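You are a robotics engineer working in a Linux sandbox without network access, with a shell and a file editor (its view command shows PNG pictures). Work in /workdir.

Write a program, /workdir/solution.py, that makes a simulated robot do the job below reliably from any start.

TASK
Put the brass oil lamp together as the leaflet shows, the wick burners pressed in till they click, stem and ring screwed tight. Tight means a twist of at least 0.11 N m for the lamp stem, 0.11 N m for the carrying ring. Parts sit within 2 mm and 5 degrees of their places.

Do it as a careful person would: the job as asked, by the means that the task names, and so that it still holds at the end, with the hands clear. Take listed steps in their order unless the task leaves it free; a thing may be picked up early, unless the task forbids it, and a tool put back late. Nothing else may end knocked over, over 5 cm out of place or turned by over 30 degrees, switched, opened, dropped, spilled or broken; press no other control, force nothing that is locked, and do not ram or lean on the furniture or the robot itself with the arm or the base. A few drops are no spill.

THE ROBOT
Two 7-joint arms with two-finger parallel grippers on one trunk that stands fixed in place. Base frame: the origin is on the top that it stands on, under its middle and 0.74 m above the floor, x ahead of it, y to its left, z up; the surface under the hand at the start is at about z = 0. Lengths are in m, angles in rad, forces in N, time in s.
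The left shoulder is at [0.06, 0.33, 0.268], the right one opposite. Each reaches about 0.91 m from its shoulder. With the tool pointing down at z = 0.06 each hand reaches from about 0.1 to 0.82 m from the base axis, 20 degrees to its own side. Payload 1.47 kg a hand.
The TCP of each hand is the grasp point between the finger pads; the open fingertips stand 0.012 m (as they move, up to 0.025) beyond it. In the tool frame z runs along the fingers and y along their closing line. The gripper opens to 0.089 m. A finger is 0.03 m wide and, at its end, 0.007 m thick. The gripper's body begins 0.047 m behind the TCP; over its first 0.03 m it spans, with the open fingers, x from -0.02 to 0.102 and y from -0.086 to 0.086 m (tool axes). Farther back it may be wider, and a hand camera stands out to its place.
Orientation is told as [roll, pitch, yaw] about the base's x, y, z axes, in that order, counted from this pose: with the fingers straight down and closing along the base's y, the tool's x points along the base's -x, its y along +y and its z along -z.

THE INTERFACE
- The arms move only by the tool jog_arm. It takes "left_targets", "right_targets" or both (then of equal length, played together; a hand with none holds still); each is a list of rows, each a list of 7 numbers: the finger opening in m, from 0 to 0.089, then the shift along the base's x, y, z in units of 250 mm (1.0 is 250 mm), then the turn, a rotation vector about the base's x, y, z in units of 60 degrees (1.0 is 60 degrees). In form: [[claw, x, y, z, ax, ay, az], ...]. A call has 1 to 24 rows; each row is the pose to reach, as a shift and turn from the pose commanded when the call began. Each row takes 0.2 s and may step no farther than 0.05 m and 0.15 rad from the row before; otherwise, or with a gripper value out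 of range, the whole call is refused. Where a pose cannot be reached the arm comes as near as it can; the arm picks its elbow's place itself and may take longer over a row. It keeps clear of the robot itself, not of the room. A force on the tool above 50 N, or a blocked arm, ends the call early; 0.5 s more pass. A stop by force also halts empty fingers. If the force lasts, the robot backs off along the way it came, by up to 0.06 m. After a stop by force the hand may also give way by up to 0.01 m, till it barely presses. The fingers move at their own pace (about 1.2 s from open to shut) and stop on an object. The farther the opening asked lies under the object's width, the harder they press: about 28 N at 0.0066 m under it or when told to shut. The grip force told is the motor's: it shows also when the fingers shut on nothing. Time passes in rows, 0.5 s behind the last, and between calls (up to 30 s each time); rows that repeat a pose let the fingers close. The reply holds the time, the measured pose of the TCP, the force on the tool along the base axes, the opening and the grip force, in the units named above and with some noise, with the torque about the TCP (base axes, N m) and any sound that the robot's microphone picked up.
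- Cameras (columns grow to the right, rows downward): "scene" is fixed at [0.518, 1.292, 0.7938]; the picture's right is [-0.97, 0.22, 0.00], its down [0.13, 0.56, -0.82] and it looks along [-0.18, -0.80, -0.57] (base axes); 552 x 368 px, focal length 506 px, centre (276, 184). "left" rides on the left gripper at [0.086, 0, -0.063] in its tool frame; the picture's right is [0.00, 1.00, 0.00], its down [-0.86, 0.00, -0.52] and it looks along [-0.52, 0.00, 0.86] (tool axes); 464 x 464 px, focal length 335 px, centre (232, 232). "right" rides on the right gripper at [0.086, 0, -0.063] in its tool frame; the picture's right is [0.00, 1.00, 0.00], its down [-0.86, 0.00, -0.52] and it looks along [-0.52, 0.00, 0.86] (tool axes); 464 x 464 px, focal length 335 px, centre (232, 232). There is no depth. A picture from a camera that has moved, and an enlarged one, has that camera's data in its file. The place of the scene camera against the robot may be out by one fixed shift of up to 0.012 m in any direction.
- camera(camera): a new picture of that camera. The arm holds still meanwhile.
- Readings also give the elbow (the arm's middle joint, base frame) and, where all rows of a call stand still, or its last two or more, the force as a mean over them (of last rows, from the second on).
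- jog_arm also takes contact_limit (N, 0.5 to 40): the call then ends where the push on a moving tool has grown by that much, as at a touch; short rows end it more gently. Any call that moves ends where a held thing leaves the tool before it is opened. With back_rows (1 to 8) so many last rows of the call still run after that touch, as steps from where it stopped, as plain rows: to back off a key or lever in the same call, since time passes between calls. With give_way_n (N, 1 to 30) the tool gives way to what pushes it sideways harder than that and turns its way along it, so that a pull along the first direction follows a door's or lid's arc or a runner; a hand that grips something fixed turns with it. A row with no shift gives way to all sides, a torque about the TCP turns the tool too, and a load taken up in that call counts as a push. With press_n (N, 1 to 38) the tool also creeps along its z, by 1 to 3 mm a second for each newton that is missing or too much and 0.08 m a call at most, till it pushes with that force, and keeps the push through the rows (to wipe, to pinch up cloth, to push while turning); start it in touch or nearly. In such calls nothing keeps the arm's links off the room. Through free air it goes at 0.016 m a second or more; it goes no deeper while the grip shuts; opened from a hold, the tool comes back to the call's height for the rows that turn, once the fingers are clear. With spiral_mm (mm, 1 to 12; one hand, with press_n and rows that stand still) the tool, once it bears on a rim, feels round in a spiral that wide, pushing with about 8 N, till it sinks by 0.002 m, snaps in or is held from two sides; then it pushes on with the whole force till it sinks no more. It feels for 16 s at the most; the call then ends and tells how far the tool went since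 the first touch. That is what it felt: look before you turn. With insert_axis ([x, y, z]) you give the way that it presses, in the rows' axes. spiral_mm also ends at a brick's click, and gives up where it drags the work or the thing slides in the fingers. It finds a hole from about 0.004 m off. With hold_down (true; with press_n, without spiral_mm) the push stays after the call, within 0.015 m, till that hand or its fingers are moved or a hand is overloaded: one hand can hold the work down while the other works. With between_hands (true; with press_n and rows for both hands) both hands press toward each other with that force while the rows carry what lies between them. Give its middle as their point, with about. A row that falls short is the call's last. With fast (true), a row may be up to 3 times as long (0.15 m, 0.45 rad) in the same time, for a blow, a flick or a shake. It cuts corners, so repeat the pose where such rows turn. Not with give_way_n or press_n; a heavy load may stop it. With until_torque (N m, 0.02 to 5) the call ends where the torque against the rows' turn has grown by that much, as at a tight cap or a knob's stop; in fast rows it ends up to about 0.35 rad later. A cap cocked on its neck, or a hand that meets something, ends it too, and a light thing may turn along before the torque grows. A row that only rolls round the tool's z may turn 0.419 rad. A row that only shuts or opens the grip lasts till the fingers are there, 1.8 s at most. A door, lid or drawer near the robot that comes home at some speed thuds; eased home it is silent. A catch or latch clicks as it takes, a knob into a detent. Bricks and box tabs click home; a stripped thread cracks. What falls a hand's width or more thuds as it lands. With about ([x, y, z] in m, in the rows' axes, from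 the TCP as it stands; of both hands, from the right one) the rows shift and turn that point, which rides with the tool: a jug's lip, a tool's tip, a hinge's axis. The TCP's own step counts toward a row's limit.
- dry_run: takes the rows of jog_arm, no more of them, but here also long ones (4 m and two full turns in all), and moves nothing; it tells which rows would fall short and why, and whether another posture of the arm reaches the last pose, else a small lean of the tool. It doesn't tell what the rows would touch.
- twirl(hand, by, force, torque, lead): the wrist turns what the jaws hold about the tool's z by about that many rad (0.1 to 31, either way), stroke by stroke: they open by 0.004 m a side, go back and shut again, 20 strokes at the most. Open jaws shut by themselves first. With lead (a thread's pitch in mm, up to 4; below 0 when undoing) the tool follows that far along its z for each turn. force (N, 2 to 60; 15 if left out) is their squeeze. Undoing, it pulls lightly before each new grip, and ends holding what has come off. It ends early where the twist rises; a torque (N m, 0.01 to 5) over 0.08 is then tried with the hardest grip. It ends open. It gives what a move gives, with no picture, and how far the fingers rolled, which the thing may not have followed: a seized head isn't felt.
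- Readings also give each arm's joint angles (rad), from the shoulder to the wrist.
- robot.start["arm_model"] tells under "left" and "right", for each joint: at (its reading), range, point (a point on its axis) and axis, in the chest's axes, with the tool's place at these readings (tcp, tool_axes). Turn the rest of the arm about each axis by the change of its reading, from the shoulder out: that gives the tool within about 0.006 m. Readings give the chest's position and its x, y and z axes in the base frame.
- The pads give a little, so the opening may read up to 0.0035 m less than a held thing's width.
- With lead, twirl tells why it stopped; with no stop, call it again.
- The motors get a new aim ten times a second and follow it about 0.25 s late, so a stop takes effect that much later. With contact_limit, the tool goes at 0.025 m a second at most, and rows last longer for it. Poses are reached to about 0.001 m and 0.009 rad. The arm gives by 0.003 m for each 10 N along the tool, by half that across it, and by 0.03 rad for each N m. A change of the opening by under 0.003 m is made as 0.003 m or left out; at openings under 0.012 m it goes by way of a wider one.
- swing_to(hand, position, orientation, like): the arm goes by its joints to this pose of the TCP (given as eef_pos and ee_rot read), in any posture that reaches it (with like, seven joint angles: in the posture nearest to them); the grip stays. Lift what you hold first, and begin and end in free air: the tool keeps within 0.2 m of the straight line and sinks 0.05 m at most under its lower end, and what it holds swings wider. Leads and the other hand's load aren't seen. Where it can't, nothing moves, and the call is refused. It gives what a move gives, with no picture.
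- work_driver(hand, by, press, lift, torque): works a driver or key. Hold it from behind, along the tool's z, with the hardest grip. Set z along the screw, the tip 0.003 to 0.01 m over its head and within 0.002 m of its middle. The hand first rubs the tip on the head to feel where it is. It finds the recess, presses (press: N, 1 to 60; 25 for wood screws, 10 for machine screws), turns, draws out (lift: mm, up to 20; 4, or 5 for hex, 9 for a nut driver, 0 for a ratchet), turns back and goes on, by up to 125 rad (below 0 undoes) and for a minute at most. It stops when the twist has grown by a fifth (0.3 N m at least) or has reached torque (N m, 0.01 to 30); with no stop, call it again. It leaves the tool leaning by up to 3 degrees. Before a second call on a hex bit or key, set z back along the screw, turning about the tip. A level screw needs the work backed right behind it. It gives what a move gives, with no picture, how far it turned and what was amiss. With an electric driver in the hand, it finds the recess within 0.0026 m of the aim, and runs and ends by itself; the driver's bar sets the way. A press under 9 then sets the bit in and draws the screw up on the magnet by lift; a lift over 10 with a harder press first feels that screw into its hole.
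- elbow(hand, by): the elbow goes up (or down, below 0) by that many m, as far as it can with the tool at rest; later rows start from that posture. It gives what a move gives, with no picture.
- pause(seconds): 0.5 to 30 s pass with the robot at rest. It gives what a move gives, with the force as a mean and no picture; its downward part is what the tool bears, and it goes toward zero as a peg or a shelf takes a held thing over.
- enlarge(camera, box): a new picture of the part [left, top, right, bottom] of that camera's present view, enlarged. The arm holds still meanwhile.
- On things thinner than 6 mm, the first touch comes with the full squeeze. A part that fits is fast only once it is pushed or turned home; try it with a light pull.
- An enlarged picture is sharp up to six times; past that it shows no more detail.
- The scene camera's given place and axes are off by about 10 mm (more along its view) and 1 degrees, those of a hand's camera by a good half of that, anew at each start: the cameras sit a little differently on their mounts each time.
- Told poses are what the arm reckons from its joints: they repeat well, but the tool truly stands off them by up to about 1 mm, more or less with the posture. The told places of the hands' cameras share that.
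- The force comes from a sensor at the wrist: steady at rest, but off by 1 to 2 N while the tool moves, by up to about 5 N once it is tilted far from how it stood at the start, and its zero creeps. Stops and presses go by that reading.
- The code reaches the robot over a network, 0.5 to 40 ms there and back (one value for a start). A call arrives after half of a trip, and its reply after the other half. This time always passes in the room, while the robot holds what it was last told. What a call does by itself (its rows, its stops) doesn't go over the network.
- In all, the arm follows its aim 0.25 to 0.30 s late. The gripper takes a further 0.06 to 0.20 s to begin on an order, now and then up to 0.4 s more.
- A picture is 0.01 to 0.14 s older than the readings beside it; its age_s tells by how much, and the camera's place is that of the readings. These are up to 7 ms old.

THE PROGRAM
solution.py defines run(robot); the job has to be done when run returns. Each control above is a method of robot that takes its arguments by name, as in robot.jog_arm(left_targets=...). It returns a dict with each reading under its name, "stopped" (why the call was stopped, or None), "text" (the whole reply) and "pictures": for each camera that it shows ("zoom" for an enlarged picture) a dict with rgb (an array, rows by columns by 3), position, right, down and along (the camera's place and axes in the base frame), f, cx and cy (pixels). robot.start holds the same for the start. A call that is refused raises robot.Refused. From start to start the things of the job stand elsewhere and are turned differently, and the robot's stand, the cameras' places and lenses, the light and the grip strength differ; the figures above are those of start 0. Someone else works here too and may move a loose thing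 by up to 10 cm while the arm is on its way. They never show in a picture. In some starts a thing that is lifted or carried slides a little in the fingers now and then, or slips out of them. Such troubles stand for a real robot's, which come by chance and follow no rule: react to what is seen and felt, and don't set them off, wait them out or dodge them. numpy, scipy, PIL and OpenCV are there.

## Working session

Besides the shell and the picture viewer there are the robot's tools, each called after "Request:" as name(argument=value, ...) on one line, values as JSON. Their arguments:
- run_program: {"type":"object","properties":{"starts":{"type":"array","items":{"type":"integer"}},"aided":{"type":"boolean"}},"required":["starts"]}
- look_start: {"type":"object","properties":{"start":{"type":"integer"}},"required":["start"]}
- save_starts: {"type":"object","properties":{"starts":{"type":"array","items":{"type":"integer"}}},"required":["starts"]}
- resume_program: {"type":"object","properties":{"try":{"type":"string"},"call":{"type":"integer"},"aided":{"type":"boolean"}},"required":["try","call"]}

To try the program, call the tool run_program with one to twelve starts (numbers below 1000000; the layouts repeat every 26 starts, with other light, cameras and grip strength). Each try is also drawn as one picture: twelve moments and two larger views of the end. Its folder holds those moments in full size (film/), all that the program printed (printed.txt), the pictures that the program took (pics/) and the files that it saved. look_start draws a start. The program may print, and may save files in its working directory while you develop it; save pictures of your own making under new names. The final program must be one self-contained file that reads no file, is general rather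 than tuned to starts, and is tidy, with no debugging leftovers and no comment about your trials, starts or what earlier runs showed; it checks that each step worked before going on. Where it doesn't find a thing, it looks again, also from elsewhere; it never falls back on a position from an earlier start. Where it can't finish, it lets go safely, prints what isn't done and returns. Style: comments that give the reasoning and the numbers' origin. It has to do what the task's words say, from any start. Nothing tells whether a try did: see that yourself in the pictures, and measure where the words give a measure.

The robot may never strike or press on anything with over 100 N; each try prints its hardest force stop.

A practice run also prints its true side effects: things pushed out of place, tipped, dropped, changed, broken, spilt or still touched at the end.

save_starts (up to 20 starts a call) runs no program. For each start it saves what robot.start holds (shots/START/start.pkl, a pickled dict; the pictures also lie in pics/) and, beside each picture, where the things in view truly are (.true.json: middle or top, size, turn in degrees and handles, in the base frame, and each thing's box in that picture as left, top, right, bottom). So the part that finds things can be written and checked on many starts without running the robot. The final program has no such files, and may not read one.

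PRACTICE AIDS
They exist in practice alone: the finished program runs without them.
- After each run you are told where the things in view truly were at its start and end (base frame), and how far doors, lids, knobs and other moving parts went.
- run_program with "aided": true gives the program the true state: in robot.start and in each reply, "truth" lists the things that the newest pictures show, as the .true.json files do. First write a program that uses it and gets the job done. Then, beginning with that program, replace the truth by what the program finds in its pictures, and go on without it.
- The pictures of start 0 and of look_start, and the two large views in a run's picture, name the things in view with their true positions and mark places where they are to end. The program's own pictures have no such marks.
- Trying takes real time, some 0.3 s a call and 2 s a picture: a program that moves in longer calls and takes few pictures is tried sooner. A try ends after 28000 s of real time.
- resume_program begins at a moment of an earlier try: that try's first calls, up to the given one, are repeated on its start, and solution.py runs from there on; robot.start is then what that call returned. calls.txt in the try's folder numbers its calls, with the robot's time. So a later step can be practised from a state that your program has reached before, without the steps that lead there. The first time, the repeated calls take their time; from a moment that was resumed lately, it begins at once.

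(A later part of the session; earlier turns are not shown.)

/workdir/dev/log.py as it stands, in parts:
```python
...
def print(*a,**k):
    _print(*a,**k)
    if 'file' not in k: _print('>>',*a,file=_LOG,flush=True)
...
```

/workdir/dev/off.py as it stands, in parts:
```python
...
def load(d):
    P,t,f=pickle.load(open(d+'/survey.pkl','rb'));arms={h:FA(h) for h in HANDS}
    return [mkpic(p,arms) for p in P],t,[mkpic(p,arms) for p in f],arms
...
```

```bash
cd /workdir && cat src/50_motion.py src/75_looking.py dev/log.py build.sh
```

```text
# ---------------------------------------------------------------- moving an arm

OPEN = 0.089
TRAVEL_GAP = 0.015


class Arm:
    def __init__(self, robot, hand, readings, world):
        self.robot, self.hand, self.readings, self.world = robot, hand, readings, world
        self.kin = Kinematics(robot.start["arm_model"][hand], np.array(robot.start["chest position"]))
        self.other = None
        self.asked = OPEN              # the opening last asked for
        self.load = None               # (name, pose in the tool frame) of the part held
        first = robot.start["pictures"][hand]
        self.camera = inv(self.pose) @ frame(np.c_[first["right"], first["down"], first["along"]], first["position"])
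        self.f, self.size = first["f"], len(first["rgb"])
        self.mount = np.zeros(6)       # correction of the camera's told place and axes
        self.white = np.ones(3, np.float32)      # gains that take out the camera's colour cast

    # -- readings

    def call(self, control, **arguments):
        reply = getattr(self.robot, control)(**arguments)
        self.readings.update(reply)
        return reply

    def reading(self, name):
        return np.array(self.readings[f"{self.hand}_{name}"])

    @property
    def q(self):
        return self.reading("joint angles")

    @property
    def pose(self):
        R = Rotation.from_euler("xyz", self.reading("ee_rot")).as_matrix() @ tool_axes(0)
        return frame(R, self.reading("eef_pos"))

    @property
    def width(self):
        return float(self.reading("grip_width"))

    # -- clearance

    def tool_balls(self, opening=None):
        balls = hand_balls(self.width if opening is None else opening)
        if self.load:
            points = apply(self.load[1], thinned(KIT[self.load[0]].sparse, 0.016))
            balls = np.vstack([balls, np.c_[points, np.full(len(points), 0.012)]])
        return balls

    def body(self, q=None):
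        """All the balls of this arm in one posture."""
        links = self.kin.links(self.q if q is None else q)
        tool = self.tool_balls()
        return np.vstack([np.c_[self.kin.balls(links)[0], ARM_BALLS[:, 4]],
                          np.c_[apply(links[0, 7] @ self.kin.tool, tool[:, :3]), tool[:, 3]]])

    def clearance(self, q, working=False, opening=None, other_q=None):
        """Least gap of each posture to anything.  A working gripper's gap to things on the table
        is left to World.hand_gap."""
        links = self.kin.links(q)
        arm, radii, link = self.kin.balls(links), ARM_BALLS[:, 4], ARM_BALLS[:, 0]
        T, balls = links[:, 7] @ self.kin.tool, self.tool_balls(opening)
        tool = np.einsum("nij,bj->nbi", T[:, :3, :3], balls[:, :3]) + T[:, None, :3, 3]

        def from_link(first):
            return np.concatenate([arm[:, link >= first], tool], 1), np.r_[radii[link >= first], balls[:, 3]]

        gaps = [ball_gaps(*from_link(2), np.vstack([POST, self.other.body(other_q)]))]
        if working:
            gaps.append(self.world.distance(arm[:, link >= 1], radii[link >= 1]))
            gaps.append((self.world.wall[1] - tool @ self.world.wall[0] - balls[:, 3]).min(1))
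        else:
            gaps.append(self.world.distance(*from_link(1)))
        for first, inner in ((5, link <= 2), (7, (link == 3) | (link == 4))):
            centres, sizes = from_link(first)
            apart = norm(centres[:, :, None] - arm[:, None, inner]) - sizes[:, None] - radii[inner]
            gaps.append(apart.min((1, 2)) + 0.008)      # the balls are about that much too large
        return np.min(gaps, 0)

    # -- travel by the joints

    def route(self, goal):
        """Postures to pass on a clear way to the goal: two trees grown toward each other."""
        start = self.q
        ends = self.clearance(np.array([start, goal]))

        def clear(a, b):
            q = np.linspace(a, b, int(np.abs(b - a).max() / 0.04) + 2)
            # An end that stands close to something may be left and reached, with a growing gap.
            need = np.minimum(*(g - 0.003 + 0.03 * norm(q - e) for g, e in zip(ends, (start, goal))))
            need = np.minimum(need, TRAVEL_GAP)
            return all((self.clearance(q[s]) >= need[s]).all() for s in (slice(1, None, 6), slice(None)))

        if clear(start, goal):
            return [goal]
        rng = np.random.default_rng(0)
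        trees = [[[start]], [[goal]]]
        for n in range(500):
            middle = start + rng.random() * (goal - start) + [0, -0.2, 0, -0.2, 0, 0, 0]    # biased upward
            sample = np.clip(middle + rng.normal(0, min(0.2 + n / 100, 1.1), 7), self.kin.low + 0.1, self.kin.high - 0.1)
            if self.clearance(sample)[0] < 2 * TRAVEL_GAP or self.kin.strain(sample[None])[0] > 1.2:
                continue
            joined = []
            for tree in trees:
                for path in sorted(tree, key=lambda p: norm(p[-1] - sample) + len(p))[:3]:
                    if clear(path[-1], sample):
                        tree.append(path + [sample])
                        joined.append(path)
                        break
            if len(joined) == 2:
                return joined[0][1:] + [sample] + joined[1][::-1]
        raise Trouble(f"no clear way for the {self.hand} arm")

    def swing(self, goal, depth=0):
        """One straight stretch in joint space, cut up where swing_to would not take it whole."""
        start = self.q
        way = self.kin.tool_pose(np.linspace(start, goal, 15))
        p = way[:, :3, 3]
        if depth > 2 or (norm(p - np.linspace(p[0], p[-1], 15)).max() < 0.15 and p[:, 2].min() > p[[0, -1], 2].min() - 0.03):
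            angles = Rotation.from_matrix(way[-1, :3, :3] @ tool_axes(0)).as_euler("xyz")
            try:
                reply = self.call("swing_to", hand=self.hand, position=p[-1].tolist(),
                                  orientation=angles.tolist(), like=goal.tolist())
            except self.robot.Refused as why:
                if depth > 1:
                    raise Trouble(f"the {self.hand} arm refused a swing: {why}") from None
            else:
                if reply["stopped"]:
                    raise Trouble(f"the {self.hand} arm was stopped: {reply['stopped']}")
                return
        self.swing((start + goal) / 2, depth + 1)
        self.swing(goal, depth + 1)

    def go(self, goal):
        if np.abs(goal - self.q).max() > 0.01:
            for q in self.route(goal):
                self.swing(q)

    def follow(self, q, poses):
        """The postures that the tool's straight way through the poses leads to from each of q."""
        steps, good = [q], np.ones(len(q), bool)
        for goals in poses:
            q, arrived = self.kin.solve(goals, q, 8)
            good &= arrived & (np.abs(q - steps[-1]).max(1) < 1.0)
            steps.append(q)
        return np.stack(steps, 1), good

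    def best_postures(self, ways, opening=0.03, other_q=None):
        """For each way (equally long lists of tool poses): its cost, and its postures; the cost is
        infinite where the arm cannot go that way."""
        ways = np.array(ways)
        costs, best = np.full(len(ways), np.inf), np.zeros(ways.shape[:2] + (7,))
        q, owner = self.kin.postures(ways[:, 0], self.q)
        if len(q):
            q, good = self.follow(q, ways[owner, 1:].swapaxes(0, 1))
            flat = q.reshape(-1, 7)
            room = self.clearance(flat, True, opening, other_q).reshape(len(q), -1).min(1)
            strain = self.kin.strain(flat).reshape(len(q), -1).max(1)
            cost = strain ** 2 + (np.maximum(0, 0.045 - room) / 0.03) ** 2 + 0.03 * norm(q[:, -1] - self.q)
            for i in np.flatnonzero(good & (room > 0.012) & (strain < 1.15)):
                if cost[i] < costs[owner[i]]:
                    costs[owner[i]], best[owner[i]] = cost[i], q[i]
        return costs, best

    # -- straight moves of the tool

    def jog(self, shift=(0, 0, 0), turn=(0, 0, 0), step=0.02, turn_step=0.12, rest=0, **options):
        """Shift and turn from the present aim, in even rows; rest adds rows that stand still."""
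        shift, turn = np.array(shift, float), np.array(turn, float)
        count = max(1, int(np.ceil(max(norm(shift) / step, norm(turn) / turn_step))))
        done = 0
        while True:
            n = min(count - done, 24 - rest)
            shares = np.r_[1:n + 1, [n] * rest] / count
            rows = [[self.asked, *(s * shift / 0.25).tolist(), *(s * turn / (60 * DEG)).tolist()] for s in shares]
            reply = self.call("jog_arm", **{f"{self.hand}_targets": rows}, **options)
            done += n
            if reply["stopped"] or done == count:
                return reply

    def move(self, goal, step=0.02, exact=False, **options):
        """Straight to a pose in free air; exact takes out the servo's last millimetre."""
        for attempt in range(3):
            here = self.pose
            reply = self.jog(goal[:3, 3] - here[:3, 3], rotvec(goal[:3, :3] @ here[:3, :3].T), step, **options)
            if reply["stopped"]:
                raise Trouble(f"the {self.hand} arm was stopped: {reply['stopped']}")
            distance, angle = gap(self.pose, goal)
            if distance < (0.3 if exact else 2.5) * MM and angle < (0.5 if exact else 1.5) * DEG:
                return
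            if attempt and distance > 5 * MM:
                break
        if distance > 2.5 * MM or angle > 1.5 * DEG:
            raise Trouble(f"the {self.hand} arm fell short by {distance / MM:.0f} mm")

    def grip(self, opening):
        self.asked = float(np.clip(opening, 0, OPEN))
        self.jog(rest=1)


# ---------------------------------------------------------------- taking pictures

CAMERA_AT = np.array([0.086, 0, -0.063])       # in the tool frame
CAMERA_SLANT = np.arctan2(0.52, 0.86)


def snap(arm, points=None):
    """A picture with the hand's camera, enlarged to the given points if there are any."""
    if points is not None:
        local = apply(inv(arm.pose @ arm.camera @ frame(rot(arm.mount[3:]), arm.mount[:3])), points)
        uv = np.clip(arm.size / 2 + arm.f * local[:, :2] / np.maximum(local[:, 2:], 0.02), 0, arm.size)
        half = np.clip(0.56 * np.ptp(uv, axis=0).max() + 14, arm.size / 11, arm.size / 2)
        centre = np.clip((uv.min(0) + uv.max(0)) / 2, half, arm.size - half)
        box = np.r_[centre - half, centre + half].round().clip(0, arm.size)
        data = arm.call("enlarge", camera=arm.hand, box=box.tolist())["pictures"]["zoom"]
    else:
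        data = arm.call("camera", camera=arm.hand)["pictures"][arm.hand]
    picture = Picture(data, arm)
    hide_leaflet(picture, arm.world)
    return picture


def viewing_pose(point, yaw, slant, distance):
    """The tool pose that shows the point a little above the picture's middle, clear of the fingers;
    slant is the angle of the line of sight from straight down."""
    R = tool_axes(yaw, CAMERA_SLANT - slant - 8 * DEG)
    eye = point - distance * (np.sin(slant) * level(yaw) - np.cos(slant) * EZ)
    return frame(R, eye - R @ CAMERA_AT)


def viewing_postures(arm, point, distance, earlier=(), slants=(12, 32), other_q=None):
    """(cost, posture) for looking at a point from another side than the earlier eyes did, best first."""
    poses = [viewing_pose(point, yaw * DEG, slant * DEG, d)
             for yaw in range(0, 360, 30) for slant in slants for d in (distance, distance + 0.1)]
    costs, q = arm.best_postures([[T] for T in poses], arm.width, other_q)
    things = arm.world.points(near=point, within=0.4)
    things = things[norm(things - point) > 0.07]
    ranked = []
    for T, cost, posture in zip(poses, costs, q[:, 0]):
        if np.isfinite(cost) and arm.clearance(posture, other_q=other_q)[0] > TRAVEL_GAP:
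            eye = apply(T, CAMERA_AT)
            ray = np.linspace(point, eye, 25)[2:]
            robot = np.vstack([POST, arm.body(posture)[:len(ARM_BALLS)], arm.other.body(other_q)])
            hidden = ball_gaps(ray[None], np.zeros(len(ray)), np.vstack([robot, np.c_[things, 0 * things[:, 0]]]))[0] < 0.015
            apart = min([norm(unit(eye - point) - unit(e - point)) for e in earlier] + [0.7])
            ranked.append((cost + 3 * hidden + 6 * (0.7 - apart) + 6 * norm(eye - point) + 0.12 * norm(posture - arm.q), posture))
    return sorted(ranked, key=lambda r: r[0])



# ---- dev logging
import time as _t
np.set_printoptions(precision=4,suppress=True,linewidth=200)
_LOG=open('log.txt','w');_N=[0];_T0=_t.time()
def dbg(*a):
    print(*a,file=_LOG,flush=True)
_print=print
def print(*a,**k):
    _print(*a,**k)
    if 'file' not in k: _print('>>',*a,file=_LOG,flush=True)
_call=Arm.call
_STD=('mean force','clock','eef_pos','ee_rot','ft_force','moment','grip_width','finger_force','joint angles','elbow','chest ','joints allow')
def _lcall(self,control,**a):
    _N[0]+=1
    s={k:(v if not k.endswith('targets') else f"{len(v)}x w{v[-1][0]:.3f} {np.round(np.array(v[-1][1:4])*250,1)} {np.round(np.array(v[-1][4:])*60,1)}") for k,v in a.items() if k not in('like','position','orientation','hand','box','camera')}
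    try: r=_call(self,control,**a)
    except Exception as e:
        dbg(_N[0],self.hand[0],control,'REFUSED',e,np.array(a.get('like',0)),self.q);_N[0]-=1;raise
    ex=[l for l in r['text'].split('\n') if not any(k in l.split(':')[0] for k in _STD)]
    if control in('camera','enlarge'): dbg(f"#{_N[0]} {self.hand[0]} {control}");return r
    dq=f" dq{np.abs(self.q-a['like']).max():.2f}" if 'like' in a else ''
    dbg(f"#{_N[0]} t{self.readings['clock']:.0f}/{_t.time()-_T0:.0f} {self.hand[0]} {control}",*[v if k.endswith('targets') else f"{k}={np.round(v,3)}" for k,v in s.items()],'->',np.round(self.reading('eef_pos')*1000,1),'F',self.reading('ft_force'),'M',self.reading('moment'),f"w{self.width*1000:.1f}/{self.reading('finger_force'):.0f}N{dq}",*ex)
    return r
Arm.call=_lcall
def truth(robot,name=None):
    out={}
    for c in('scene','left','right'):
        _N[0]+=1
        for t in robot.camera(camera=c).get('truth',[]): out[t['name'],tuple(t['centre'])]=t
    o=[t for t in out.values() if name is None or t['name'] in name]
    dbg('TRUTH',[(t['name'],t['centre'],t['yaw'],t['tilt']) for t in o])
    return o
#!/bin/bash
# usage: build.sh [extra dev files appended]
cd /workdir; cat src/*.py "$@" > solution.py; python3 -m py_compile solution.py
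```

```bash
cd /workdir && cat src/60_picture.py src/70_finding.py
```

```text
# ---------------------------------------------------------------- pictures

def ramp(x, low, high):
    return np.clip((x - low) / (high - low), 0, 1)


def chroma(rgb):
    """Log ratios red to green and green to blue, which do not depend on the exposure."""
    logs = np.log(rgb + 12.0)      # the offset keeps the grain of dark places small
    return logs[..., 0] - logs[..., 1], logs[..., 1] - logs[..., 2]


def sample(image, uv, outside=0):
    flat = np.clip(uv, -5, 5000).astype(np.float32).reshape(-1, 2)
    padded = np.vstack([flat, np.zeros((-len(flat) % 1000, 2), np.float32)]).reshape(-1, 1000, 2)
    values = cv2.remap(image, padded, None, cv2.INTER_LINEAR, borderValue=outside)
    return values.reshape(-1, *image.shape[2:])[:len(flat)].reshape(uv.shape[:-1] + image.shape[2:])


def fill_hull(canvas, uv, value):
    hull = cv2.convexHull(np.clip(uv, -2e4, 2e4).astype(np.float32))
    cv2.fillConvexPoly(canvas, np.round(hull * 16).astype(np.int32), value, shift=4)


class Picture:
    """One picture of a hand camera, with a 0..1 map for each material."""

    def __init__(self, data, arm):
        self.rgb = cv2.GaussianBlur(np.asarray(data["rgb"], np.float32), (0, 0), 0.7)
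        self.f, self.centre = data["f"], np.array([data["cx"], data["cy"]]) - 0.5
        self.told = frame(rot(rotvec(np.c_[data["right"], data["down"], data["along"]])), data["position"])
        self.arm, self.tool = arm, arm.pose
        self.cover = np.full(self.rgb.shape[:2], 9, np.float32)     # depth of what blocks the view
        for ball in np.vstack([POST, arm.body()[:len(ARM_BALLS)], arm.other.body()]):
            self.block(ball[:3] + 0.9 * ball[3] * unit(grid(*[(-1, -0.3, 0.3, 1)] * 3)))
        for box in hand_boxes(arm.width + 0.001)[:8]:
            self.block(apply(self.tool, box_corners(box)), 0.01)
        self.classify()

    def classify(self):
        """Thresholds lie between the clusters in (red/green, green/blue): table (0.19, 0.12),
        boards (0.33, 0.27), brass (0.25, above 0.5), copper (above 0.5, alike), bead (below 0)."""
        rgb = self.rgb * self.arm.white
        red, yellow = chroma(rgb)
        wood = (red > 0.11) & (red < 0.45) & (yellow < red + 0.02) & (self.cover > 5)
        shade = np.median(rgb[..., 1][wood]) + 5 if wood.mean() > 0.02 else 85
        r, g, b = np.moveaxis(rgb / min(shade, 100), -1, 0)
        brass = ramp(yellow - red, 0.08, 0.26) * ramp(yellow, 0.3, 0.48)
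        glare = ramp(r, 2.1, 2.45)       # polished copper mirrors the lamps
        copper = np.maximum(ramp(red, 0.44, 0.56), ramp(r - g, 0.55, 0.8)) * (1 - brass)
        pale = ramp(b, 1.1, 1.5) * ramp(-red, -0.15, -0.09) * ramp(red, -0.12, -0.05)
        self.maps = {"brass": brass, "copper": np.maximum(copper, glare * (1 - brass)), "pale": pale,
                     "blue": ramp(-red, 0.02, 0.2),
                     "board": ramp(yellow, 0.15, 0.24) * ramp(red, 0.2, 0.27) * ramp(g, 0.75, 0.95),
                     "wood": ramp(red, 0.08, 0.14) * ramp(red - yellow, -0.06, 0)}
        self.maps = {name: m.astype(np.float32) for name, m in self.maps.items()}

    @property
    def camera(self):
        return self.told @ frame(rot(self.arm.mount[3:]), self.arm.mount[:3])

    def project(self, points):
        local = apply(inv(self.camera), points)
        depth = local[..., 2]
        return self.centre + self.f * local[..., :2] / np.maximum(depth, 0.004)[..., None], depth

    def block(self, corners, depth=None):
        """Notes a convex body that hides what lies behind it."""
        uv, depths = self.project(corners)
        if depths.max() > 0.02:
            mask = np.zeros(self.cover.shape, np.uint8)
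            fill_hull(mask, uv[depths > 0.004], 1)
            np.minimum(self.cover, depth or depths.mean(), out=self.cover, where=mask > 0)

    def sees(self, points):
        uv, depth = self.project(points)
        return (depth > 0.03) & (sample(self.cover, np.round(uv)) > depth)

    def shows(self, material, points):
        return sample(self.maps[material], self.project(points)[0])

    def project_pieces(self, pieces, T):
        cuts = np.cumsum([len(points) for _, points in pieces])[:-1]
        world = apply(T, np.vstack([points for _, points in pieces]))
        return np.split(self.project(world)[0], cuts), np.split(world, cuts)

    def outline(self, pieces, T):
        """Points on the model's outline: place in space, outward normal in the picture, colour."""
        uvs, worlds = self.project_pieces(pieces, T)
        low = np.maximum(np.min([uv.min(0) for uv in uvs], 0), 0) - 3
        span = (np.minimum(np.max([uv.max(0) for uv in uvs], 0), self.cover.shape[::-1]) + 3 - low).max()
        scale = 400 / max(span, 10)
        canvas = np.zeros((400, 400), np.uint8)
        points, normals, colours = [], [], []
        for (colour, _), uv, world in zip(pieces, uvs, worlds):
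            uv = (uv - low) * scale
            fill_hull(canvas, uv, 255)
            ring = cv2.convexHull(uv.astype(np.float32), returnPoints=False)[:, 0]
            ring = np.r_[ring, ring[0]]
            sides = np.diff(uv[ring], axis=0)
            along = np.r_[0, np.cumsum(norm(sides))]
            where = np.interp(np.arange(2, along[-1], max(6, scale, along[-1] / 400)), along, np.arange(len(ring)))
            side, share = where.astype(int), (where % 1)[:, None]
            points.append(world[ring[side]] + share * (world[ring[side + 1]] - world[ring[side]]))
            normals.append(unit(sides[side][:, ::-1] * [1, -1]))
            colours += [colour] * len(side)
        points, normals = np.vstack(points), np.vstack(normals)
        at = (self.project(points)[0] - low) * scale
        keep = (sample(canvas, at + 2.5 * normals, 255) == 0) & self.sees(points)
        return points[keep], normals[keep], np.array(colours)[keep]

    def edges(self, pieces, T, reach):
        """Looks across the outline, within reach, for the place where each colour ends.
        Gives the points, their outward directions in space, the offsets (m) and how plain each is."""
        points, normals, colours = self.outline(pieces, T)
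        if not len(points):
            return points, points, np.zeros(0), np.zeros(0)
        uv, depth = self.project(points)
        span = max(reach * self.f / np.median(depth), 2.0)
        step = max(span / 14, 0.7)
        n = int(span / step) + 5
        offsets = np.arange(-n, n + 1) * step
        lines = uv[:, None] + offsets[:, None] * normals[:, None]
        inside = np.zeros(lines.shape[:2])
        for colour in set(colours):
            inside[colours == colour] = sample(self.maps[colour], lines[colours == colour])
        fall = ndimage.correlate1d(inside, np.array([1, 1, 1, 1, 0, -1, -1, -1, -1]) / 4, axis=1).clip(0)
        slope = norm(np.gradient(sample(self.rgb, lines), axis=1))
        free = ndimage.minimum_filter1d(sample(self.cover, np.round(lines)), 5, axis=1) > 0
        merit = fall * np.sqrt(slope) * free * np.exp(-0.7 * (offsets / span) ** 2)
        k, rows = merit[:, 4:-4].argmax(1) + 4, np.arange(len(uv))
        plain = ramp((fall * free)[rows, k], 0.15, 0.5)
        k += slope[rows[:, None], k[:, None] + [-1, 0, 1]].argmax(1) - 1
        a, b, c = (slope[rows, k + i] for i in (-1, 0, 1))
        pixels = offsets[k] + step * np.clip(0.5 * (a - c) / np.minimum(a - 2 * b + c, -1e-6), -0.6, 0.6)
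        local = np.c_[normals, -((uv - self.centre) * normals).sum(1) / self.f]
        return points, local @ self.camera[:3, :3].T, pixels * depth / self.f, plain


# ---------------------------------------------------------------- fitting models to pictures

def freedom(shift, turn, axes=np.eye(3)):
    """Stiffness that holds a fit to its first guess: spreads in mm and degrees along the axes."""
    spread = np.r_[np.broadcast_to(shift, 3) * MM, np.broadcast_to(turn, 3) * DEG]
    both = np.kron(np.eye(2), axes)
    return both @ np.diag(spread ** -2.0) @ both.T


ON_TABLE = freedom((20, 20, 0.05), (0.02, 0.02, 20))
ANYHOW = freedom(10, 15)
MOUNT_PRIOR = freedom(6, 0.6)       # as the robot's data sheet gives it
ARM_ERROR = 0.4 * MM                # spread of the tool's true place about the told one


class Fit:
    """A model whose pose is being fitted.  quality is the share of its outline that lies on edges."""

    def __init__(self, pieces, pose, stiffness):
        self.pieces, self.pose, self.stiffness = pieces, pose, stiffness
        self.pivot = np.vstack([points for _, points in pieces]).mean(0)
        self.moved, self.quality, self.qualities = np.zeros(6), 0.0, {}


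def refine(fits, pictures, reaches=(4, 3, 2, 1.2, 0.8, 0.6), calibrate=False):
    """Gauss-Newton on all outlines in all pictures.  Each picture may shift by the arm's error;
    with calibrate, the mounts of the two cameras are unknowns too."""
    mounts = 6 * len(fits)
    size = mounts + 12 + 3 * len(pictures)
    slips = np.zeros((len(pictures), 3))
    arms = {p.arm.hand: p.arm for p in pictures}
    for reach in np.array(reaches) * MM:
        H, g = np.zeros((size, size)), np.zeros(size)

        def prior(at, stiffness, value):
            H[at:at + len(value), at:at + len(value)] += stiffness
            g[at:at + len(value)] -= stiffness @ value

        for i, hand in enumerate(HANDS):
            if calibrate and hand in arms:
                prior(mounts + 6 * i, MOUNT_PRIOR, arms[hand].mount)
            else:
                prior(mounts + 6 * i, 1e16 * np.eye(6), np.zeros(6))
        for j, slip in enumerate(slips):
            prior(mounts + 12 + 3 * j, np.eye(3) / ARM_ERROR ** 2, slip)
        for i, fit in enumerate(fits):
            prior(6 * i, fit.stiffness, fit.moved)
            pivot = apply(fit.pose, fit.pivot)
            fit.qualities, counts = {}, []
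            for j, picture in enumerate(pictures):
                if not picture.sees(apply(fit.pose, np.vstack([p[::12] for _, p in fit.pieces]))).any():
                    continue
                points, out, offset, plain = picture.edges(fit.pieces, shifted(fit.pose, slips[j]), reach)
                if len(points) < 12:
                    continue
                C = picture.camera
                pixel = norm(pivot - C[:3, 3]) / picture.f
                fit.qualities[picture] = np.mean((plain > 0.3) & (np.abs(offset) < max(0.6 * MM, pixel)))
                counts.append(len(points))
                J = np.c_[out, np.cross(points - pivot, out),
                          -out @ C[:3, :3], -np.cross(points - C[:3, 3], out) @ C[:3, :3], out]
                # Neighbouring points err alike, so a picture counts as 40 of them at most.
                weight = (plain / (1 + (offset / max(reach / 2.5, 0.7 * pixel)) ** 2) ** 2
                          * min(1, 40 / len(points)) / max(0.12 * MM, 0.3 * pixel) ** 2)
                m, s = mounts + 6 * HANDS.index(picture.arm.hand), mounts + 12 + 3 * j
                at = np.r_[6 * i:6 * i + 6, m:m + 6, s:s + 3]
                H[np.ix_(at, at)] += J.T @ (J * weight[:, None])
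                g[at] += J.T @ (weight * offset)
            fit.quality = np.average(list(fit.qualities.values()), weights=counts) if counts else 0.0
        step = np.linalg.solve(H, g)
        for i, fit in enumerate(fits):
            d = step[6 * i:6 * i + 6]
            fit.pose = shifted(turned(fit.pose, d[3:], apply(fit.pose, fit.pivot)), d[:3])
            fit.moved = fit.moved + d
        for i, hand in enumerate(HANDS):
            if calibrate and hand in arms:
                arms[hand].mount = arms[hand].mount + step[mounts + 6 * i:mounts + 6 * i + 6]
        slips += step[mounts + 12:].reshape(-1, 3)
    return fits[0]


def resting_poses(shape, rests):
    """The ways the part may lie, each with its middle over the origin and its lowest point at z = 0."""
    for up in rests:
        upright = abs(up[2]) > 0.999
        for yaw in np.arange(0, 360 / (shape.fold or 360) if upright else 360, 15) * DEG:
            R = rot(EZ * yaw) @ rot(least_turn(up, EZ))
            yield frame(R, np.r_[-(R @ shape.middle)[:2], -(shape.corners @ R[2]).min()])


def match(shape, pictures, spot, radius, others, rests=None):
    """Coarse search round a spot on the table: slides the silhouette of each resting pose over the
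    colour maps.  What the other parts explain doesn't count.  Gives (score, pose), best first."""
    spot = np.r_[spot[:2], 0]
    cell = np.clip(shape.reach / 22, 1 * MM, 2.2 * MM)
    steps = np.arange(-radius, radius + 1e-9, cell)
    places = spot + grid(steps, steps, (0, 0.008, 0.016))        # on the table or up on a board
    half = int((shape.reach + 0.007) / cell)
    extent = half + int((1.4 * radius + 0.02 + (shape is STEM) * 0.1) / cell)
    colours = sorted({colour for colour, _ in shape.pieces})
    crops = []
    for picture in pictures:
        centre, depth = picture.project(spot + 0.02 * EZ)
        scale = depth / picture.f / cell
        uv = centre + grid(*[np.arange(-extent, extent + 1)] * 2)[:, ::-1].reshape(2 * extent + 1, -1, 2) / scale
        taken = np.zeros(uv.shape[:2], np.uint8)
        for pieces, T in others:
            for piece in picture.project_pieces(pieces, T)[0]:
                fill_hull(taken, (piece - centre) * scale + extent, 1)
        usable = (sample(picture.cover, np.round(uv)) > depth) & (taken == 0)
        maps = {c: sample(cv2.GaussianBlur(picture.maps[c], (0, 0), 0.5 / scale), uv) for c in colours}
        own = np.max([m for c, m in maps.items() if c != "pale"], 0) * usable
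        crops.append((picture, centre, scale, np.dstack([(1.5 * m - 0.5) * usable for m in maps.values()] + [-own])))
    found = []
    for T in resting_poses(shape, shape.rests if rests is None else rests):
        middle, score = apply(T, shape.middle), 0
        for picture, centre, scale, evidence in crops:
            origin = picture.project(spot + middle)[0]
            labels = np.zeros((2 * half + 1,) * 2, np.uint8)
            uvs, worlds = picture.project_pieces(shape.pieces, shifted(T, spot))
            for i in np.argsort([-norm(w.mean(0) - picture.told[:3, 3]) for w in worlds]):
                fill_hull(labels, (uvs[i] - origin) * scale + half, colours.index(shape.pieces[i][0]) + 1)
            band = (cv2.dilate(labels, np.ones((7, 7), np.uint8)) > 0) & (labels == 0)
            template = np.dstack([labels == i + 1 for i in range(len(colours))] + [band]).astype(np.float32)
            scores = cv2.matchTemplate(evidence, template, cv2.TM_CCORR) / max((labels > 0).sum(), 1)
            score = score + sample(scores, (picture.project(places + middle)[0] - centre) * scale + extent - half, -1)
        found.append((score.max() / len(crops), shifted(T, places[score.argmax()])))
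    return sorted(found, key=lambda f: -f[0])


# ---------------------------------------------------------------- finding things on the table

CELL = 4 * MM
PLAN_X, PLAN_Y = np.arange(-0.25, 0.95, CELL), np.arange(-0.85, 0.9, CELL)     # all that the arms reach
PLAN = grid(PLAN_X, PLAN_Y, [0]).reshape(len(PLAN_X), len(PLAN_Y), 3)

# The two peg boards: size, and pegs from the middle with x toward the wall.
BOARDS = [((0.123, 0.160, 0.010), [(0.024, -0.040), (-0.036, 0.047), (-0.036, -0.039), (0.024, 0.047)]),
          ((0.142, 0.190, 0.016), [(0.019, 0.040), (0.027, -0.066)])]
PEG = skin(lathe("board", [(3.8, 0), (3.8, 14)], sides=8)[0][1], 3 * MM)


def from_above(pictures, material, height):
    """A material's map at one height, averaged over the pictures, and how many saw each cell."""
    total, count = np.zeros((2,) + PLAN.shape[:2], np.float32)
    for picture in pictures:
        uv, depth = picture.project(PLAN + height * EZ)
        steep = picture.told[2, 3] - height > 0.35 * depth
        seen = steep & (depth > 0.03) & (sample(picture.cover, np.round(uv)) > depth)
        total += seen * sample(picture.maps[material], uv)
        count += seen
    return total / np.maximum(count, 1), count


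def on_plan(image, points):
    return sample(image, (points[..., 1::-1] - PLAN[0, 0, 1::-1]) / CELL)


def best_placement(layers, yaws):
    """The pose on the table at which the weighted points of each layer (map, points, weight) sum highest."""
    best = (-np.inf, None)
    half = int(max(norm(points).max() for _, points, _ in layers) / CELL) + 2
    for yaw in yaws:
        score = 0
        for image, points, weight in layers:
            kernel = np.zeros((2 * half + 1,) * 2, np.float32)
            cells = np.round(points @ rot(EZ * yaw).T / CELL).astype(int) + half
            np.add.at(kernel, (cells[:, 0], cells[:, 1]), weight / len(points))
            score = score + cv2.filter2D(image, -1, kernel, borderType=cv2.BORDER_CONSTANT)
        if score.max() > best[0]:
            best = (score.max(), frame(rot(EZ * yaw), PLAN.reshape(-1, 3)[score.argmax()]))
    return best


def leaflet_face(across, heights):
    """Points on the A3 leaflet, which leans back by 27 degrees from the middle of its lower edge."""
    points = grid([0], across, heights)
    return points + 0.51 * points[:, 2:] * EX


def find_leaflet(pictures, world):
    """A pale sheet 0.42 m wide, with the table showing before it and beside it."""
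    layers = []
    for height in (0.012, 0.08):
        pale, wood = (from_above(pictures, material, height)[0] for material in ("pale", "wood"))
        face = leaflet_face(np.linspace(-0.2, 0.2, 60), [height])
        layers += [(pale - wood, face, 1), (wood - pale, leaflet_face([-0.235, -0.22, 0.22, 0.235], [height]), 0.6)]
        if height < 0.05:
            layers.append((wood - pale, face - 0.02 * EX, 1))
    score, T = best_placement(layers, np.arange(0, 360, 3) * DEG)
    if score < 2:
        raise Trouble("the leaflet was not found")
    world.leaflet = T
    across = np.linspace(-0.215, 0.215, 50)
    stand = grid(np.linspace(0, 0.19, 20), across, [0.003])
    world.furniture = apply(T, np.vstack([leaflet_face(across, np.linspace(0, 0.27, 36)), stand]))
    world.wall = (T[:3, 0], apply(T, 0.2 * EX) @ T[:3, 0])


def hide_leaflet(picture, world):
    """Its drawings of the parts must not be taken for the parts."""
    if world.leaflet is not None:
        for y, z in grid(np.linspace(-0.215, 0.129, 5), (0, 0.09, 0.18)):
            patch = apply(world.leaflet, leaflet_face((y, y + 0.086), (z, z + 0.09)))
            picture.block(patch, max(picture.project(patch)[1].min() - 0.03, 0.02))


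def find_boards(pictures, world):
    facing = heading(world.leaflet[:3, 0])
    for size, pegs in BOARDS[::-1]:
        board = from_above(pictures, "board", size[2])[0]
        brass = from_above(pictures, "brass", size[2])[0]
        half = np.array(size[:2]) / 2
        patch = grid(*(np.arange(-h - 0.016, h + 0.016, CELL / 2) for h in half), [0])
        beyond = (np.abs(patch[:, :2]) - half).max(1)
        taken = np.zeros(board.shape, np.float32)
        for other, T in world.boards:
            taken += (np.abs(apply(inv(T), PLAN)[..., :2]) < np.array(other[:2]) / 2).all(-1)
        layers = [(board - brass - taken, patch[beyond < 0], 1), (board - brass, patch[beyond > 0], -1)]
        score, T = best_placement(layers, facing + np.arange(-90, 90, 2) * DEG)
        if score > 0.25:
            top = grid(*((-h, h) for h in half), [size[2]])
            T = refine([Fit([("board", top)], T, ON_TABLE)], pictures, (6, 4, 3)).pose
            world.boards.append((size, T))
            surface = grid(*(np.linspace(-h, h, int(h / 0.002)) for h in half), [size[2]])
            posts = [thinned(PEG, 2 * MM) + (x, y, size[2]) for x, y in pegs]
            world.furniture = np.vstack([world.furniture, apply(T, np.vstack([surface] + posts))])
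            if T[:3, 0] @ world.leaflet[:3, 0] > np.cos(15 * DEG):      # the boards lie square to the wall
                world.wall = (T[:3, 0], apply(world.leaflet, 0.21 * EX) @ T[:3, 0])


def support_height(world, point):
    return max([size[2] for size, T in world.boards
                if (np.abs(apply(inv(T), point)[:2]) < np.array(size[:2]) / 2).all()] + [0.0])


def table_top(pictures):
    """The convex patch of wood on which the robot stands."""
    wood = cv2.morphologyEx((from_above(pictures, "wood", 0)[0] > 0.6).astype(np.uint8), cv2.MORPH_OPEN, np.ones((7, 7)))
    labels = ndimage.label(wood)[0]
    top = np.zeros(wood.shape, np.uint8)
    fill_hull(top, np.argwhere(labels == np.bincount(labels[labels > 0]).argmax())[:, ::-1], 1)
    return top


def coloured_spots(pictures, shape, top):
    """Places on the table where the pictures agree on the part's main colour, strongest first."""
    colour = "copper" if shape is BURNER else "blue" if shape is BEAD else "brass"
    strength = 0
    for height in (0.007,) if shape is BURNER else (0.008, 0.02, 0.033):
        share, count = from_above(pictures, colour, height)
        strength = np.maximum(strength, cv2.GaussianBlur(share * count / (count + 0.5), (0, 0), 1.2) * top)
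    peaks = (strength == ndimage.maximum_filter(strength, 9)) & (strength > 0.12)
    spots = []
    for spot in PLAN[peaks][np.argsort(-strength[peaks])]:
        if all(norm(spot - s) > max(0.02, 0.5 * min(shape.reach, 0.07)) for s in spots):
            spots.append(spot)
    return spots


def telling_views(pictures, point, count):
    """The sharpest pictures of a point, from differing directions."""
    round_it = point + grid(*[(-0.025, 0, 0.025)] * 2, [0])
    merit = {p: p.sees(round_it).mean() ** 3 * p.f / norm(p.told[:3, 3] - point) for p in pictures if p.sees(point)}
    chosen = []
    while merit and len(chosen) < count:
        chosen.append(max(merit, key=merit.get))
        ray = unit(chosen[-1].told[:3, 3] - point)
        merit = {p: m * min(1, 0.3 + 1.5 * norm(unit(p.told[:3, 3] - point) - ray))
                 for p, m in merit.items() if p is not chosen[-1]}
    return chosen


def identify(shape, pictures, spots, radius, others, rests=None):
    """The best fit of the shape at any of the spots, or None."""
    guesses = []
    for spot in spots:
        views = telling_views(pictures, spot + 0.015 * EZ, 3)
        if views:
            guesses += [(score, T, spot) for score, T in match(shape, views, spot, radius, others, rests)[:4]]
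    fits = []
    for score, T, spot in sorted(guesses, key=lambda g: -g[0])[:5]:
        if score > 0.22:
            fit = refine([Fit(shape.pieces, T, ANYHOW)], telling_views(pictures, apply(T, shape.middle), 5),
                         (6, 5, 4, 3, 2, 1.5, 1, 0.8))
            fits.append((fit.quality + 0.5 * score, fit))
    return max(fits, key=lambda f: f[0])[1] if fits else None


def find_parts(pictures, names, world, top):
    """Adds to the world those of the named parts that the pictures show."""
    spots = {}
    for name in names:
        shape = KIT[name]
        kind = shape if shape in (FOOT, BEAD, BURNER) else RING
        if kind not in spots:
            spots[kind] = coloured_spots(pictures, kind, top)
        known = np.vstack([apply(T, KIT[n].sparse) for n, T in world.poses.items()] + [9 * EX])
        free = [s for s in spots[kind] if norm(known[:, :2] - s[:2]).min() > 0.006][:30 if shape is FOOT else 16]
        others = [(KIT[n].pieces, T) for n, T in world.poses.items()]
        for rests in (shape.rests[:1], shape.rests[1:]):         # the usual way of lying first
            fit = identify(shape, pictures, free, min(0.8 * shape.reach, 0.045), others, rests) if len(rests) else None
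            if fit and fit.quality > 0.6:
                world.poses[name] = fit.pose
                break


def calibrate_on_foot(pictures, world, top):
    """The foot is large enough to be found while the cameras' mounts are still 10 mm off."""
    guesses = [match(FOOT, views, spot, 0.045, [])[0] for spot in coloured_spots(pictures, FOOT, top)[:30]
               if (views := telling_views(pictures, spot, 3))]
    score, T = max(guesses, key=lambda g: g[0], default=(0, None))
    if score < 0.4:
        raise Trouble("the lamp foot was not found")
    fit = Fit(FOOT.pieces, frame(p=np.r_[T[:2, 3], 0]), ON_TABLE)
    world.poses["foot"] = refine([fit], pictures, (16, 12, 8, 5, 3, 2, 1.5), calibrate=True).pose
```

```bash
cd /workdir && cat dev/e3.py dev/off.py dev/t2.py; cat montage.py; python3 -c "
import json;print(json.dumps(json.load(open('shots/0/pics/000_scene.true.json')))[:2500])"
```

```text
def run(robot):
    import pickle
    world=World();rd=dict(robot.start)
    arms=L,R=[Arm(robot,h,rd,world) for h in HANDS];L.other=R;R.other=L
    world.wall=(EX,0.7)
    pics=[];TR={}
    def spin(a):
        q=a.q
        for t in np.linspace(2.5,-2.5,5)*np.sign(q[6]+1e-9):
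            q[6]=t;a.swing(q)
            r=a.call('camera',camera=a.hand);p=Picture(r['pictures'][a.hand],a);pics.append(dict(p.__dict__,q=a.q))
            for t in r['truth']:TR[t['name'],tuple(t['centre'])]=t
    for a in arms: a.jog(EZ*(0.42-a.pose[2,3]),step=0.03)
    for a in arms: spin(a)
    for a in sorted(arms,key=lambda a:-a.pose[1,3]*np.sign(a.kin.shoulder[1]))[::-1]:
        goto(a,*[[frame(tool_axes(y),[0.27,0.16*np.sign(a.kin.shoulder[1]),0.33])] for y in (0,3)])
    for a in arms: spin(a)
    fing=[]
    for a in arms:
        for w in (0.05,0.015):
            a.grip(w);fing.append(Picture(a.call('enlarge',camera=a.hand,box=[117,230,347,460])['pictures']['zoom'],a).__dict__)
    pickle.dump((pics,list(TR.values()),fing),open('survey.pkl','wb'))
import glob,pickle,sys,time,types
sys.path.insert(0,'/workdir')
from montage import montage
exec(''.join(open(f).read() for f in sorted(glob.glob('/workdir/src/*.py'))))
np.set_printoptions(precision=2,suppress=True,linewidth=200)
class FA:
    def __init__(s,h): s.hand=h;s.mount=np.zeros(6);s.white=np.ones(3,np.float32);s.other=types.SimpleNamespace(body=lambda:s._b[len(POST)+len(ARM_BALLS):])
    def body(s): return s._b[len(POST):]
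def mkpic(p,arms):
    a=arms[p['hand']];a.pose=p['tool'];a.width=p['opening'];a._b=p['robot_balls'];T=p['told']
    return Picture(dict(rgb=p['rgb'],f=p['f'],cx=p['centre'][0]+.5,cy=p['centre'][1]+.5,right=T[:3,0],down=T[:3,1],along=T[:3,2],position=T[:3,3]),a)
def load(d):
    P,t,f=pickle.load(open(d+'/survey.pkl','rb'));arms={h:FA(h) for h in HANDS}
    return [mkpic(p,arms) for p in P],t,[mkpic(p,arms) for p in f],arms
def overlay(p,pieces,T,size=300,pad=1.25):
    pts,n,c=p.outline(pieces,T)
    uv=p.project(apply(T,np.vstack([x for _,x in pieces])))[0].clip(0,464);m=(uv.max(0)+uv.min(0))/2;s=size/max((uv.max(0)-uv.min(0)).max()*pad,10)
    im=cv2.warpAffine(p.rgb,np.array([[s,0,size/2-m[0]*s],[0,s,size/2-m[1]*s]]),(size,size),flags=cv2.INTER_CUBIC).clip(0,255).astype('u1')
    for u in (p.project(pts)[0]-m)*s+size/2: cv2.circle(im,tuple(np.round(u*16).astype(int)),10,(0,255,0),-1,cv2.LINE_AA,4)
    return im
exec(open('dev/off.py').read())
_id=identify
def identify(*a):
    t0=time.time();f=_id(*a);print(f'[{a[0].name[-4:]} {len(a[2])} q{f.quality if f else 0:.2f} {time.time()-t0:.0f}s]',end='');return f
for d in sys.argv[1:]:
    P,T,F,arms=load(d);w=World();t0=time.time()
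    find_leaflet(P,w)
    for p in P: hide_leaflet(p,w)
    l=[t for t in T if t['name']=='leaflet'][0]
    print(d,'leaflet',(apply(w.leaflet,EX*.0965)-l['centre'])[:2]*1e3,round(heading(w.leaflet[:3,0])/DEG-90-l['yaw'])%360,round(time.time()-t0))
    top=table_top(P)
    calibrate_on_foot(P,w,top)
    find_boards(P,w);print([(T[:2,3]*1e3,round(heading(T[:3,0])/DEG,1)) for s,T in w.boards],round(time.time()-t0))
    find_parts(P,list(KIT)[1:],w,top)
    fits={n:Fit(KIT[n].pieces,X,ON_TABLE if n=='foot' else ANYHOW) for n,X in w.poses.items()}
    refine(list(fits.values()),P,(4,3,2,1.5,1,1),True);print()
    for n,f in fits.items():
        sh=KIT[n];c=apply(f.pose,(sh.corners.max(0)+sh.corners.min(0))/2)
        t=min([t for t in T if t['name']==sh.name],key=lambda t:norm(c-t['centre']))
        print(f"{n} q{f.quality:.2f} e{norm(c-t['centre'])*1e3:.1f} t{lean(f.pose)/DEG:.0f}/{t['tilt']}",end='; ')
    print(round(time.time()-t0),[a.mount*[1e3,1e3,1e3,57,57,57] for a in arms.values()])
    pickle.dump(({n:f.pose for n,f in fits.items()},{h:a.mount for h,a in arms.items()}),open(d+'/est.pkl','wb'))
import sys
from PIL import Image, ImageDraw
def montage(files,out,cols=3,scale=1.0):
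    ims=[Image.open(f).convert('RGB') if isinstance(f,str) else Image.fromarray(f) for f in files]
    w=int(max(i.width for i in ims)*scale);h=int(max(i.height for i in ims)*scale)
    cols=min(cols,len(ims))
    M=Image.new('RGB',(w*cols,h*((len(ims)+cols-1)//cols)))
    for k,i in enumerate(ims):
        i=i.resize((int(i.width*scale),int(i.height*scale)),Image.LANCZOS)
        if isinstance(files[k],str): ImageDraw.Draw(i).text((2,2),files[k].split('/')[-1][:-4],fill=(0,255,0))
        M.paste(i,(w*(k%cols),h*(k//cols)))
    M.save(out)
if __name__=='__main__':
    montage(sys.argv[3:],'/tmp/m.png',int(sys.argv[1]),float(sys.argv[2]))
{"time_s": 0.0, "things": [{"name": "lamp foot", "centre": [0.357, 0.227, 0.026], "size": [0.13, 0.13, 0.052], "yaw": -168.0, "tilt": 0, "foot_top_z": [0.0, 0.052], "box": [219, 183, 268, 214]}, {"name": "glazed bead", "centre": [0.336, 0.41, 0.016], "size": [0.026, 0.026, 0.032], "yaw": -163.0, "tilt": 0, "foot_top_z": [0.0, 0.032], "box": [260, 231, 271, 247]}, {"name": "oil font", "centre": [0.274, -0.008, 0.023], "size": [0.112, 0.099, 0.05], "yaw": -44.0, "tilt": 34, "foot_top_z": [-0.039, 0.085], "box": [234, 136, 269, 154]}, {"name": "font lid", "centre": [0.602, 0.316, 0.015], "size": [0.048, 0.048, 0.03], "yaw": 62.0, "tilt": 0, "foot_top_z": [0.0, 0.03], "box": [139, 222, 160, 239]}, {"name": "light shield", "centre": [0.311, 0.548, 0.02], "size": [0.062, 0.041, 0.047], "yaw": 49.0, "tilt": 90, "foot_top_z": [0.0, 0.041], "box": [279, 266, 302, 295]}, {"name": "lamp stem", "centre": [0.562, 0.407, 0.113], "size": [0.027, 0.027, 0.206], "yaw": -135.0, "tilt": 0, "foot_top_z": [0.01, 0.216], "box": [155, 178, 174, 258]}, {"name": "wick burner", "centre": [0.174, 0.233, 0.007], "size": [0.014, 0.014, 0.033], "yaw": 62.0, "tilt":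 90, "foot_top_z": [0.0, 0.014], "box": [308, 187, 314, 195]}, {"name": "wick burner", "centre": [0.111, 0.183, 0.007], "size": [0.014, 0.014, 0.033], "yaw": -103.0, "tilt": 90, "foot_top_z": [0.0, 0.014], "box": [325, 174, 330, 182]}, {"name": "wick burner", "centre": [0.047, 0.116, 0.007], "size": [0.014, 0.014, 0.033], "yaw": -46.0, "tilt": 90, "foot_top_z": [0.0, 0.014], "box": [337, 160, 347, 166]}, {"name": "carrying ring", "centre": [0.178, 0.291, 0.006], "size": [0.046, 0.016, 0.059], "yaw": -25.0, "tilt": 95, "foot_top_z": [-0.004, 0.017], "box": [308, 198, 324, 212]}, {"name": "leaflet", "centre": [0.597, 0.074, 0.133], "size": [0.42, 0.193, 0.265], "yaw": -129.0, "tilt": 0, "foot_top_z": [0.0, 0.265], "box": [55, 60, 219, 232]}]}
```

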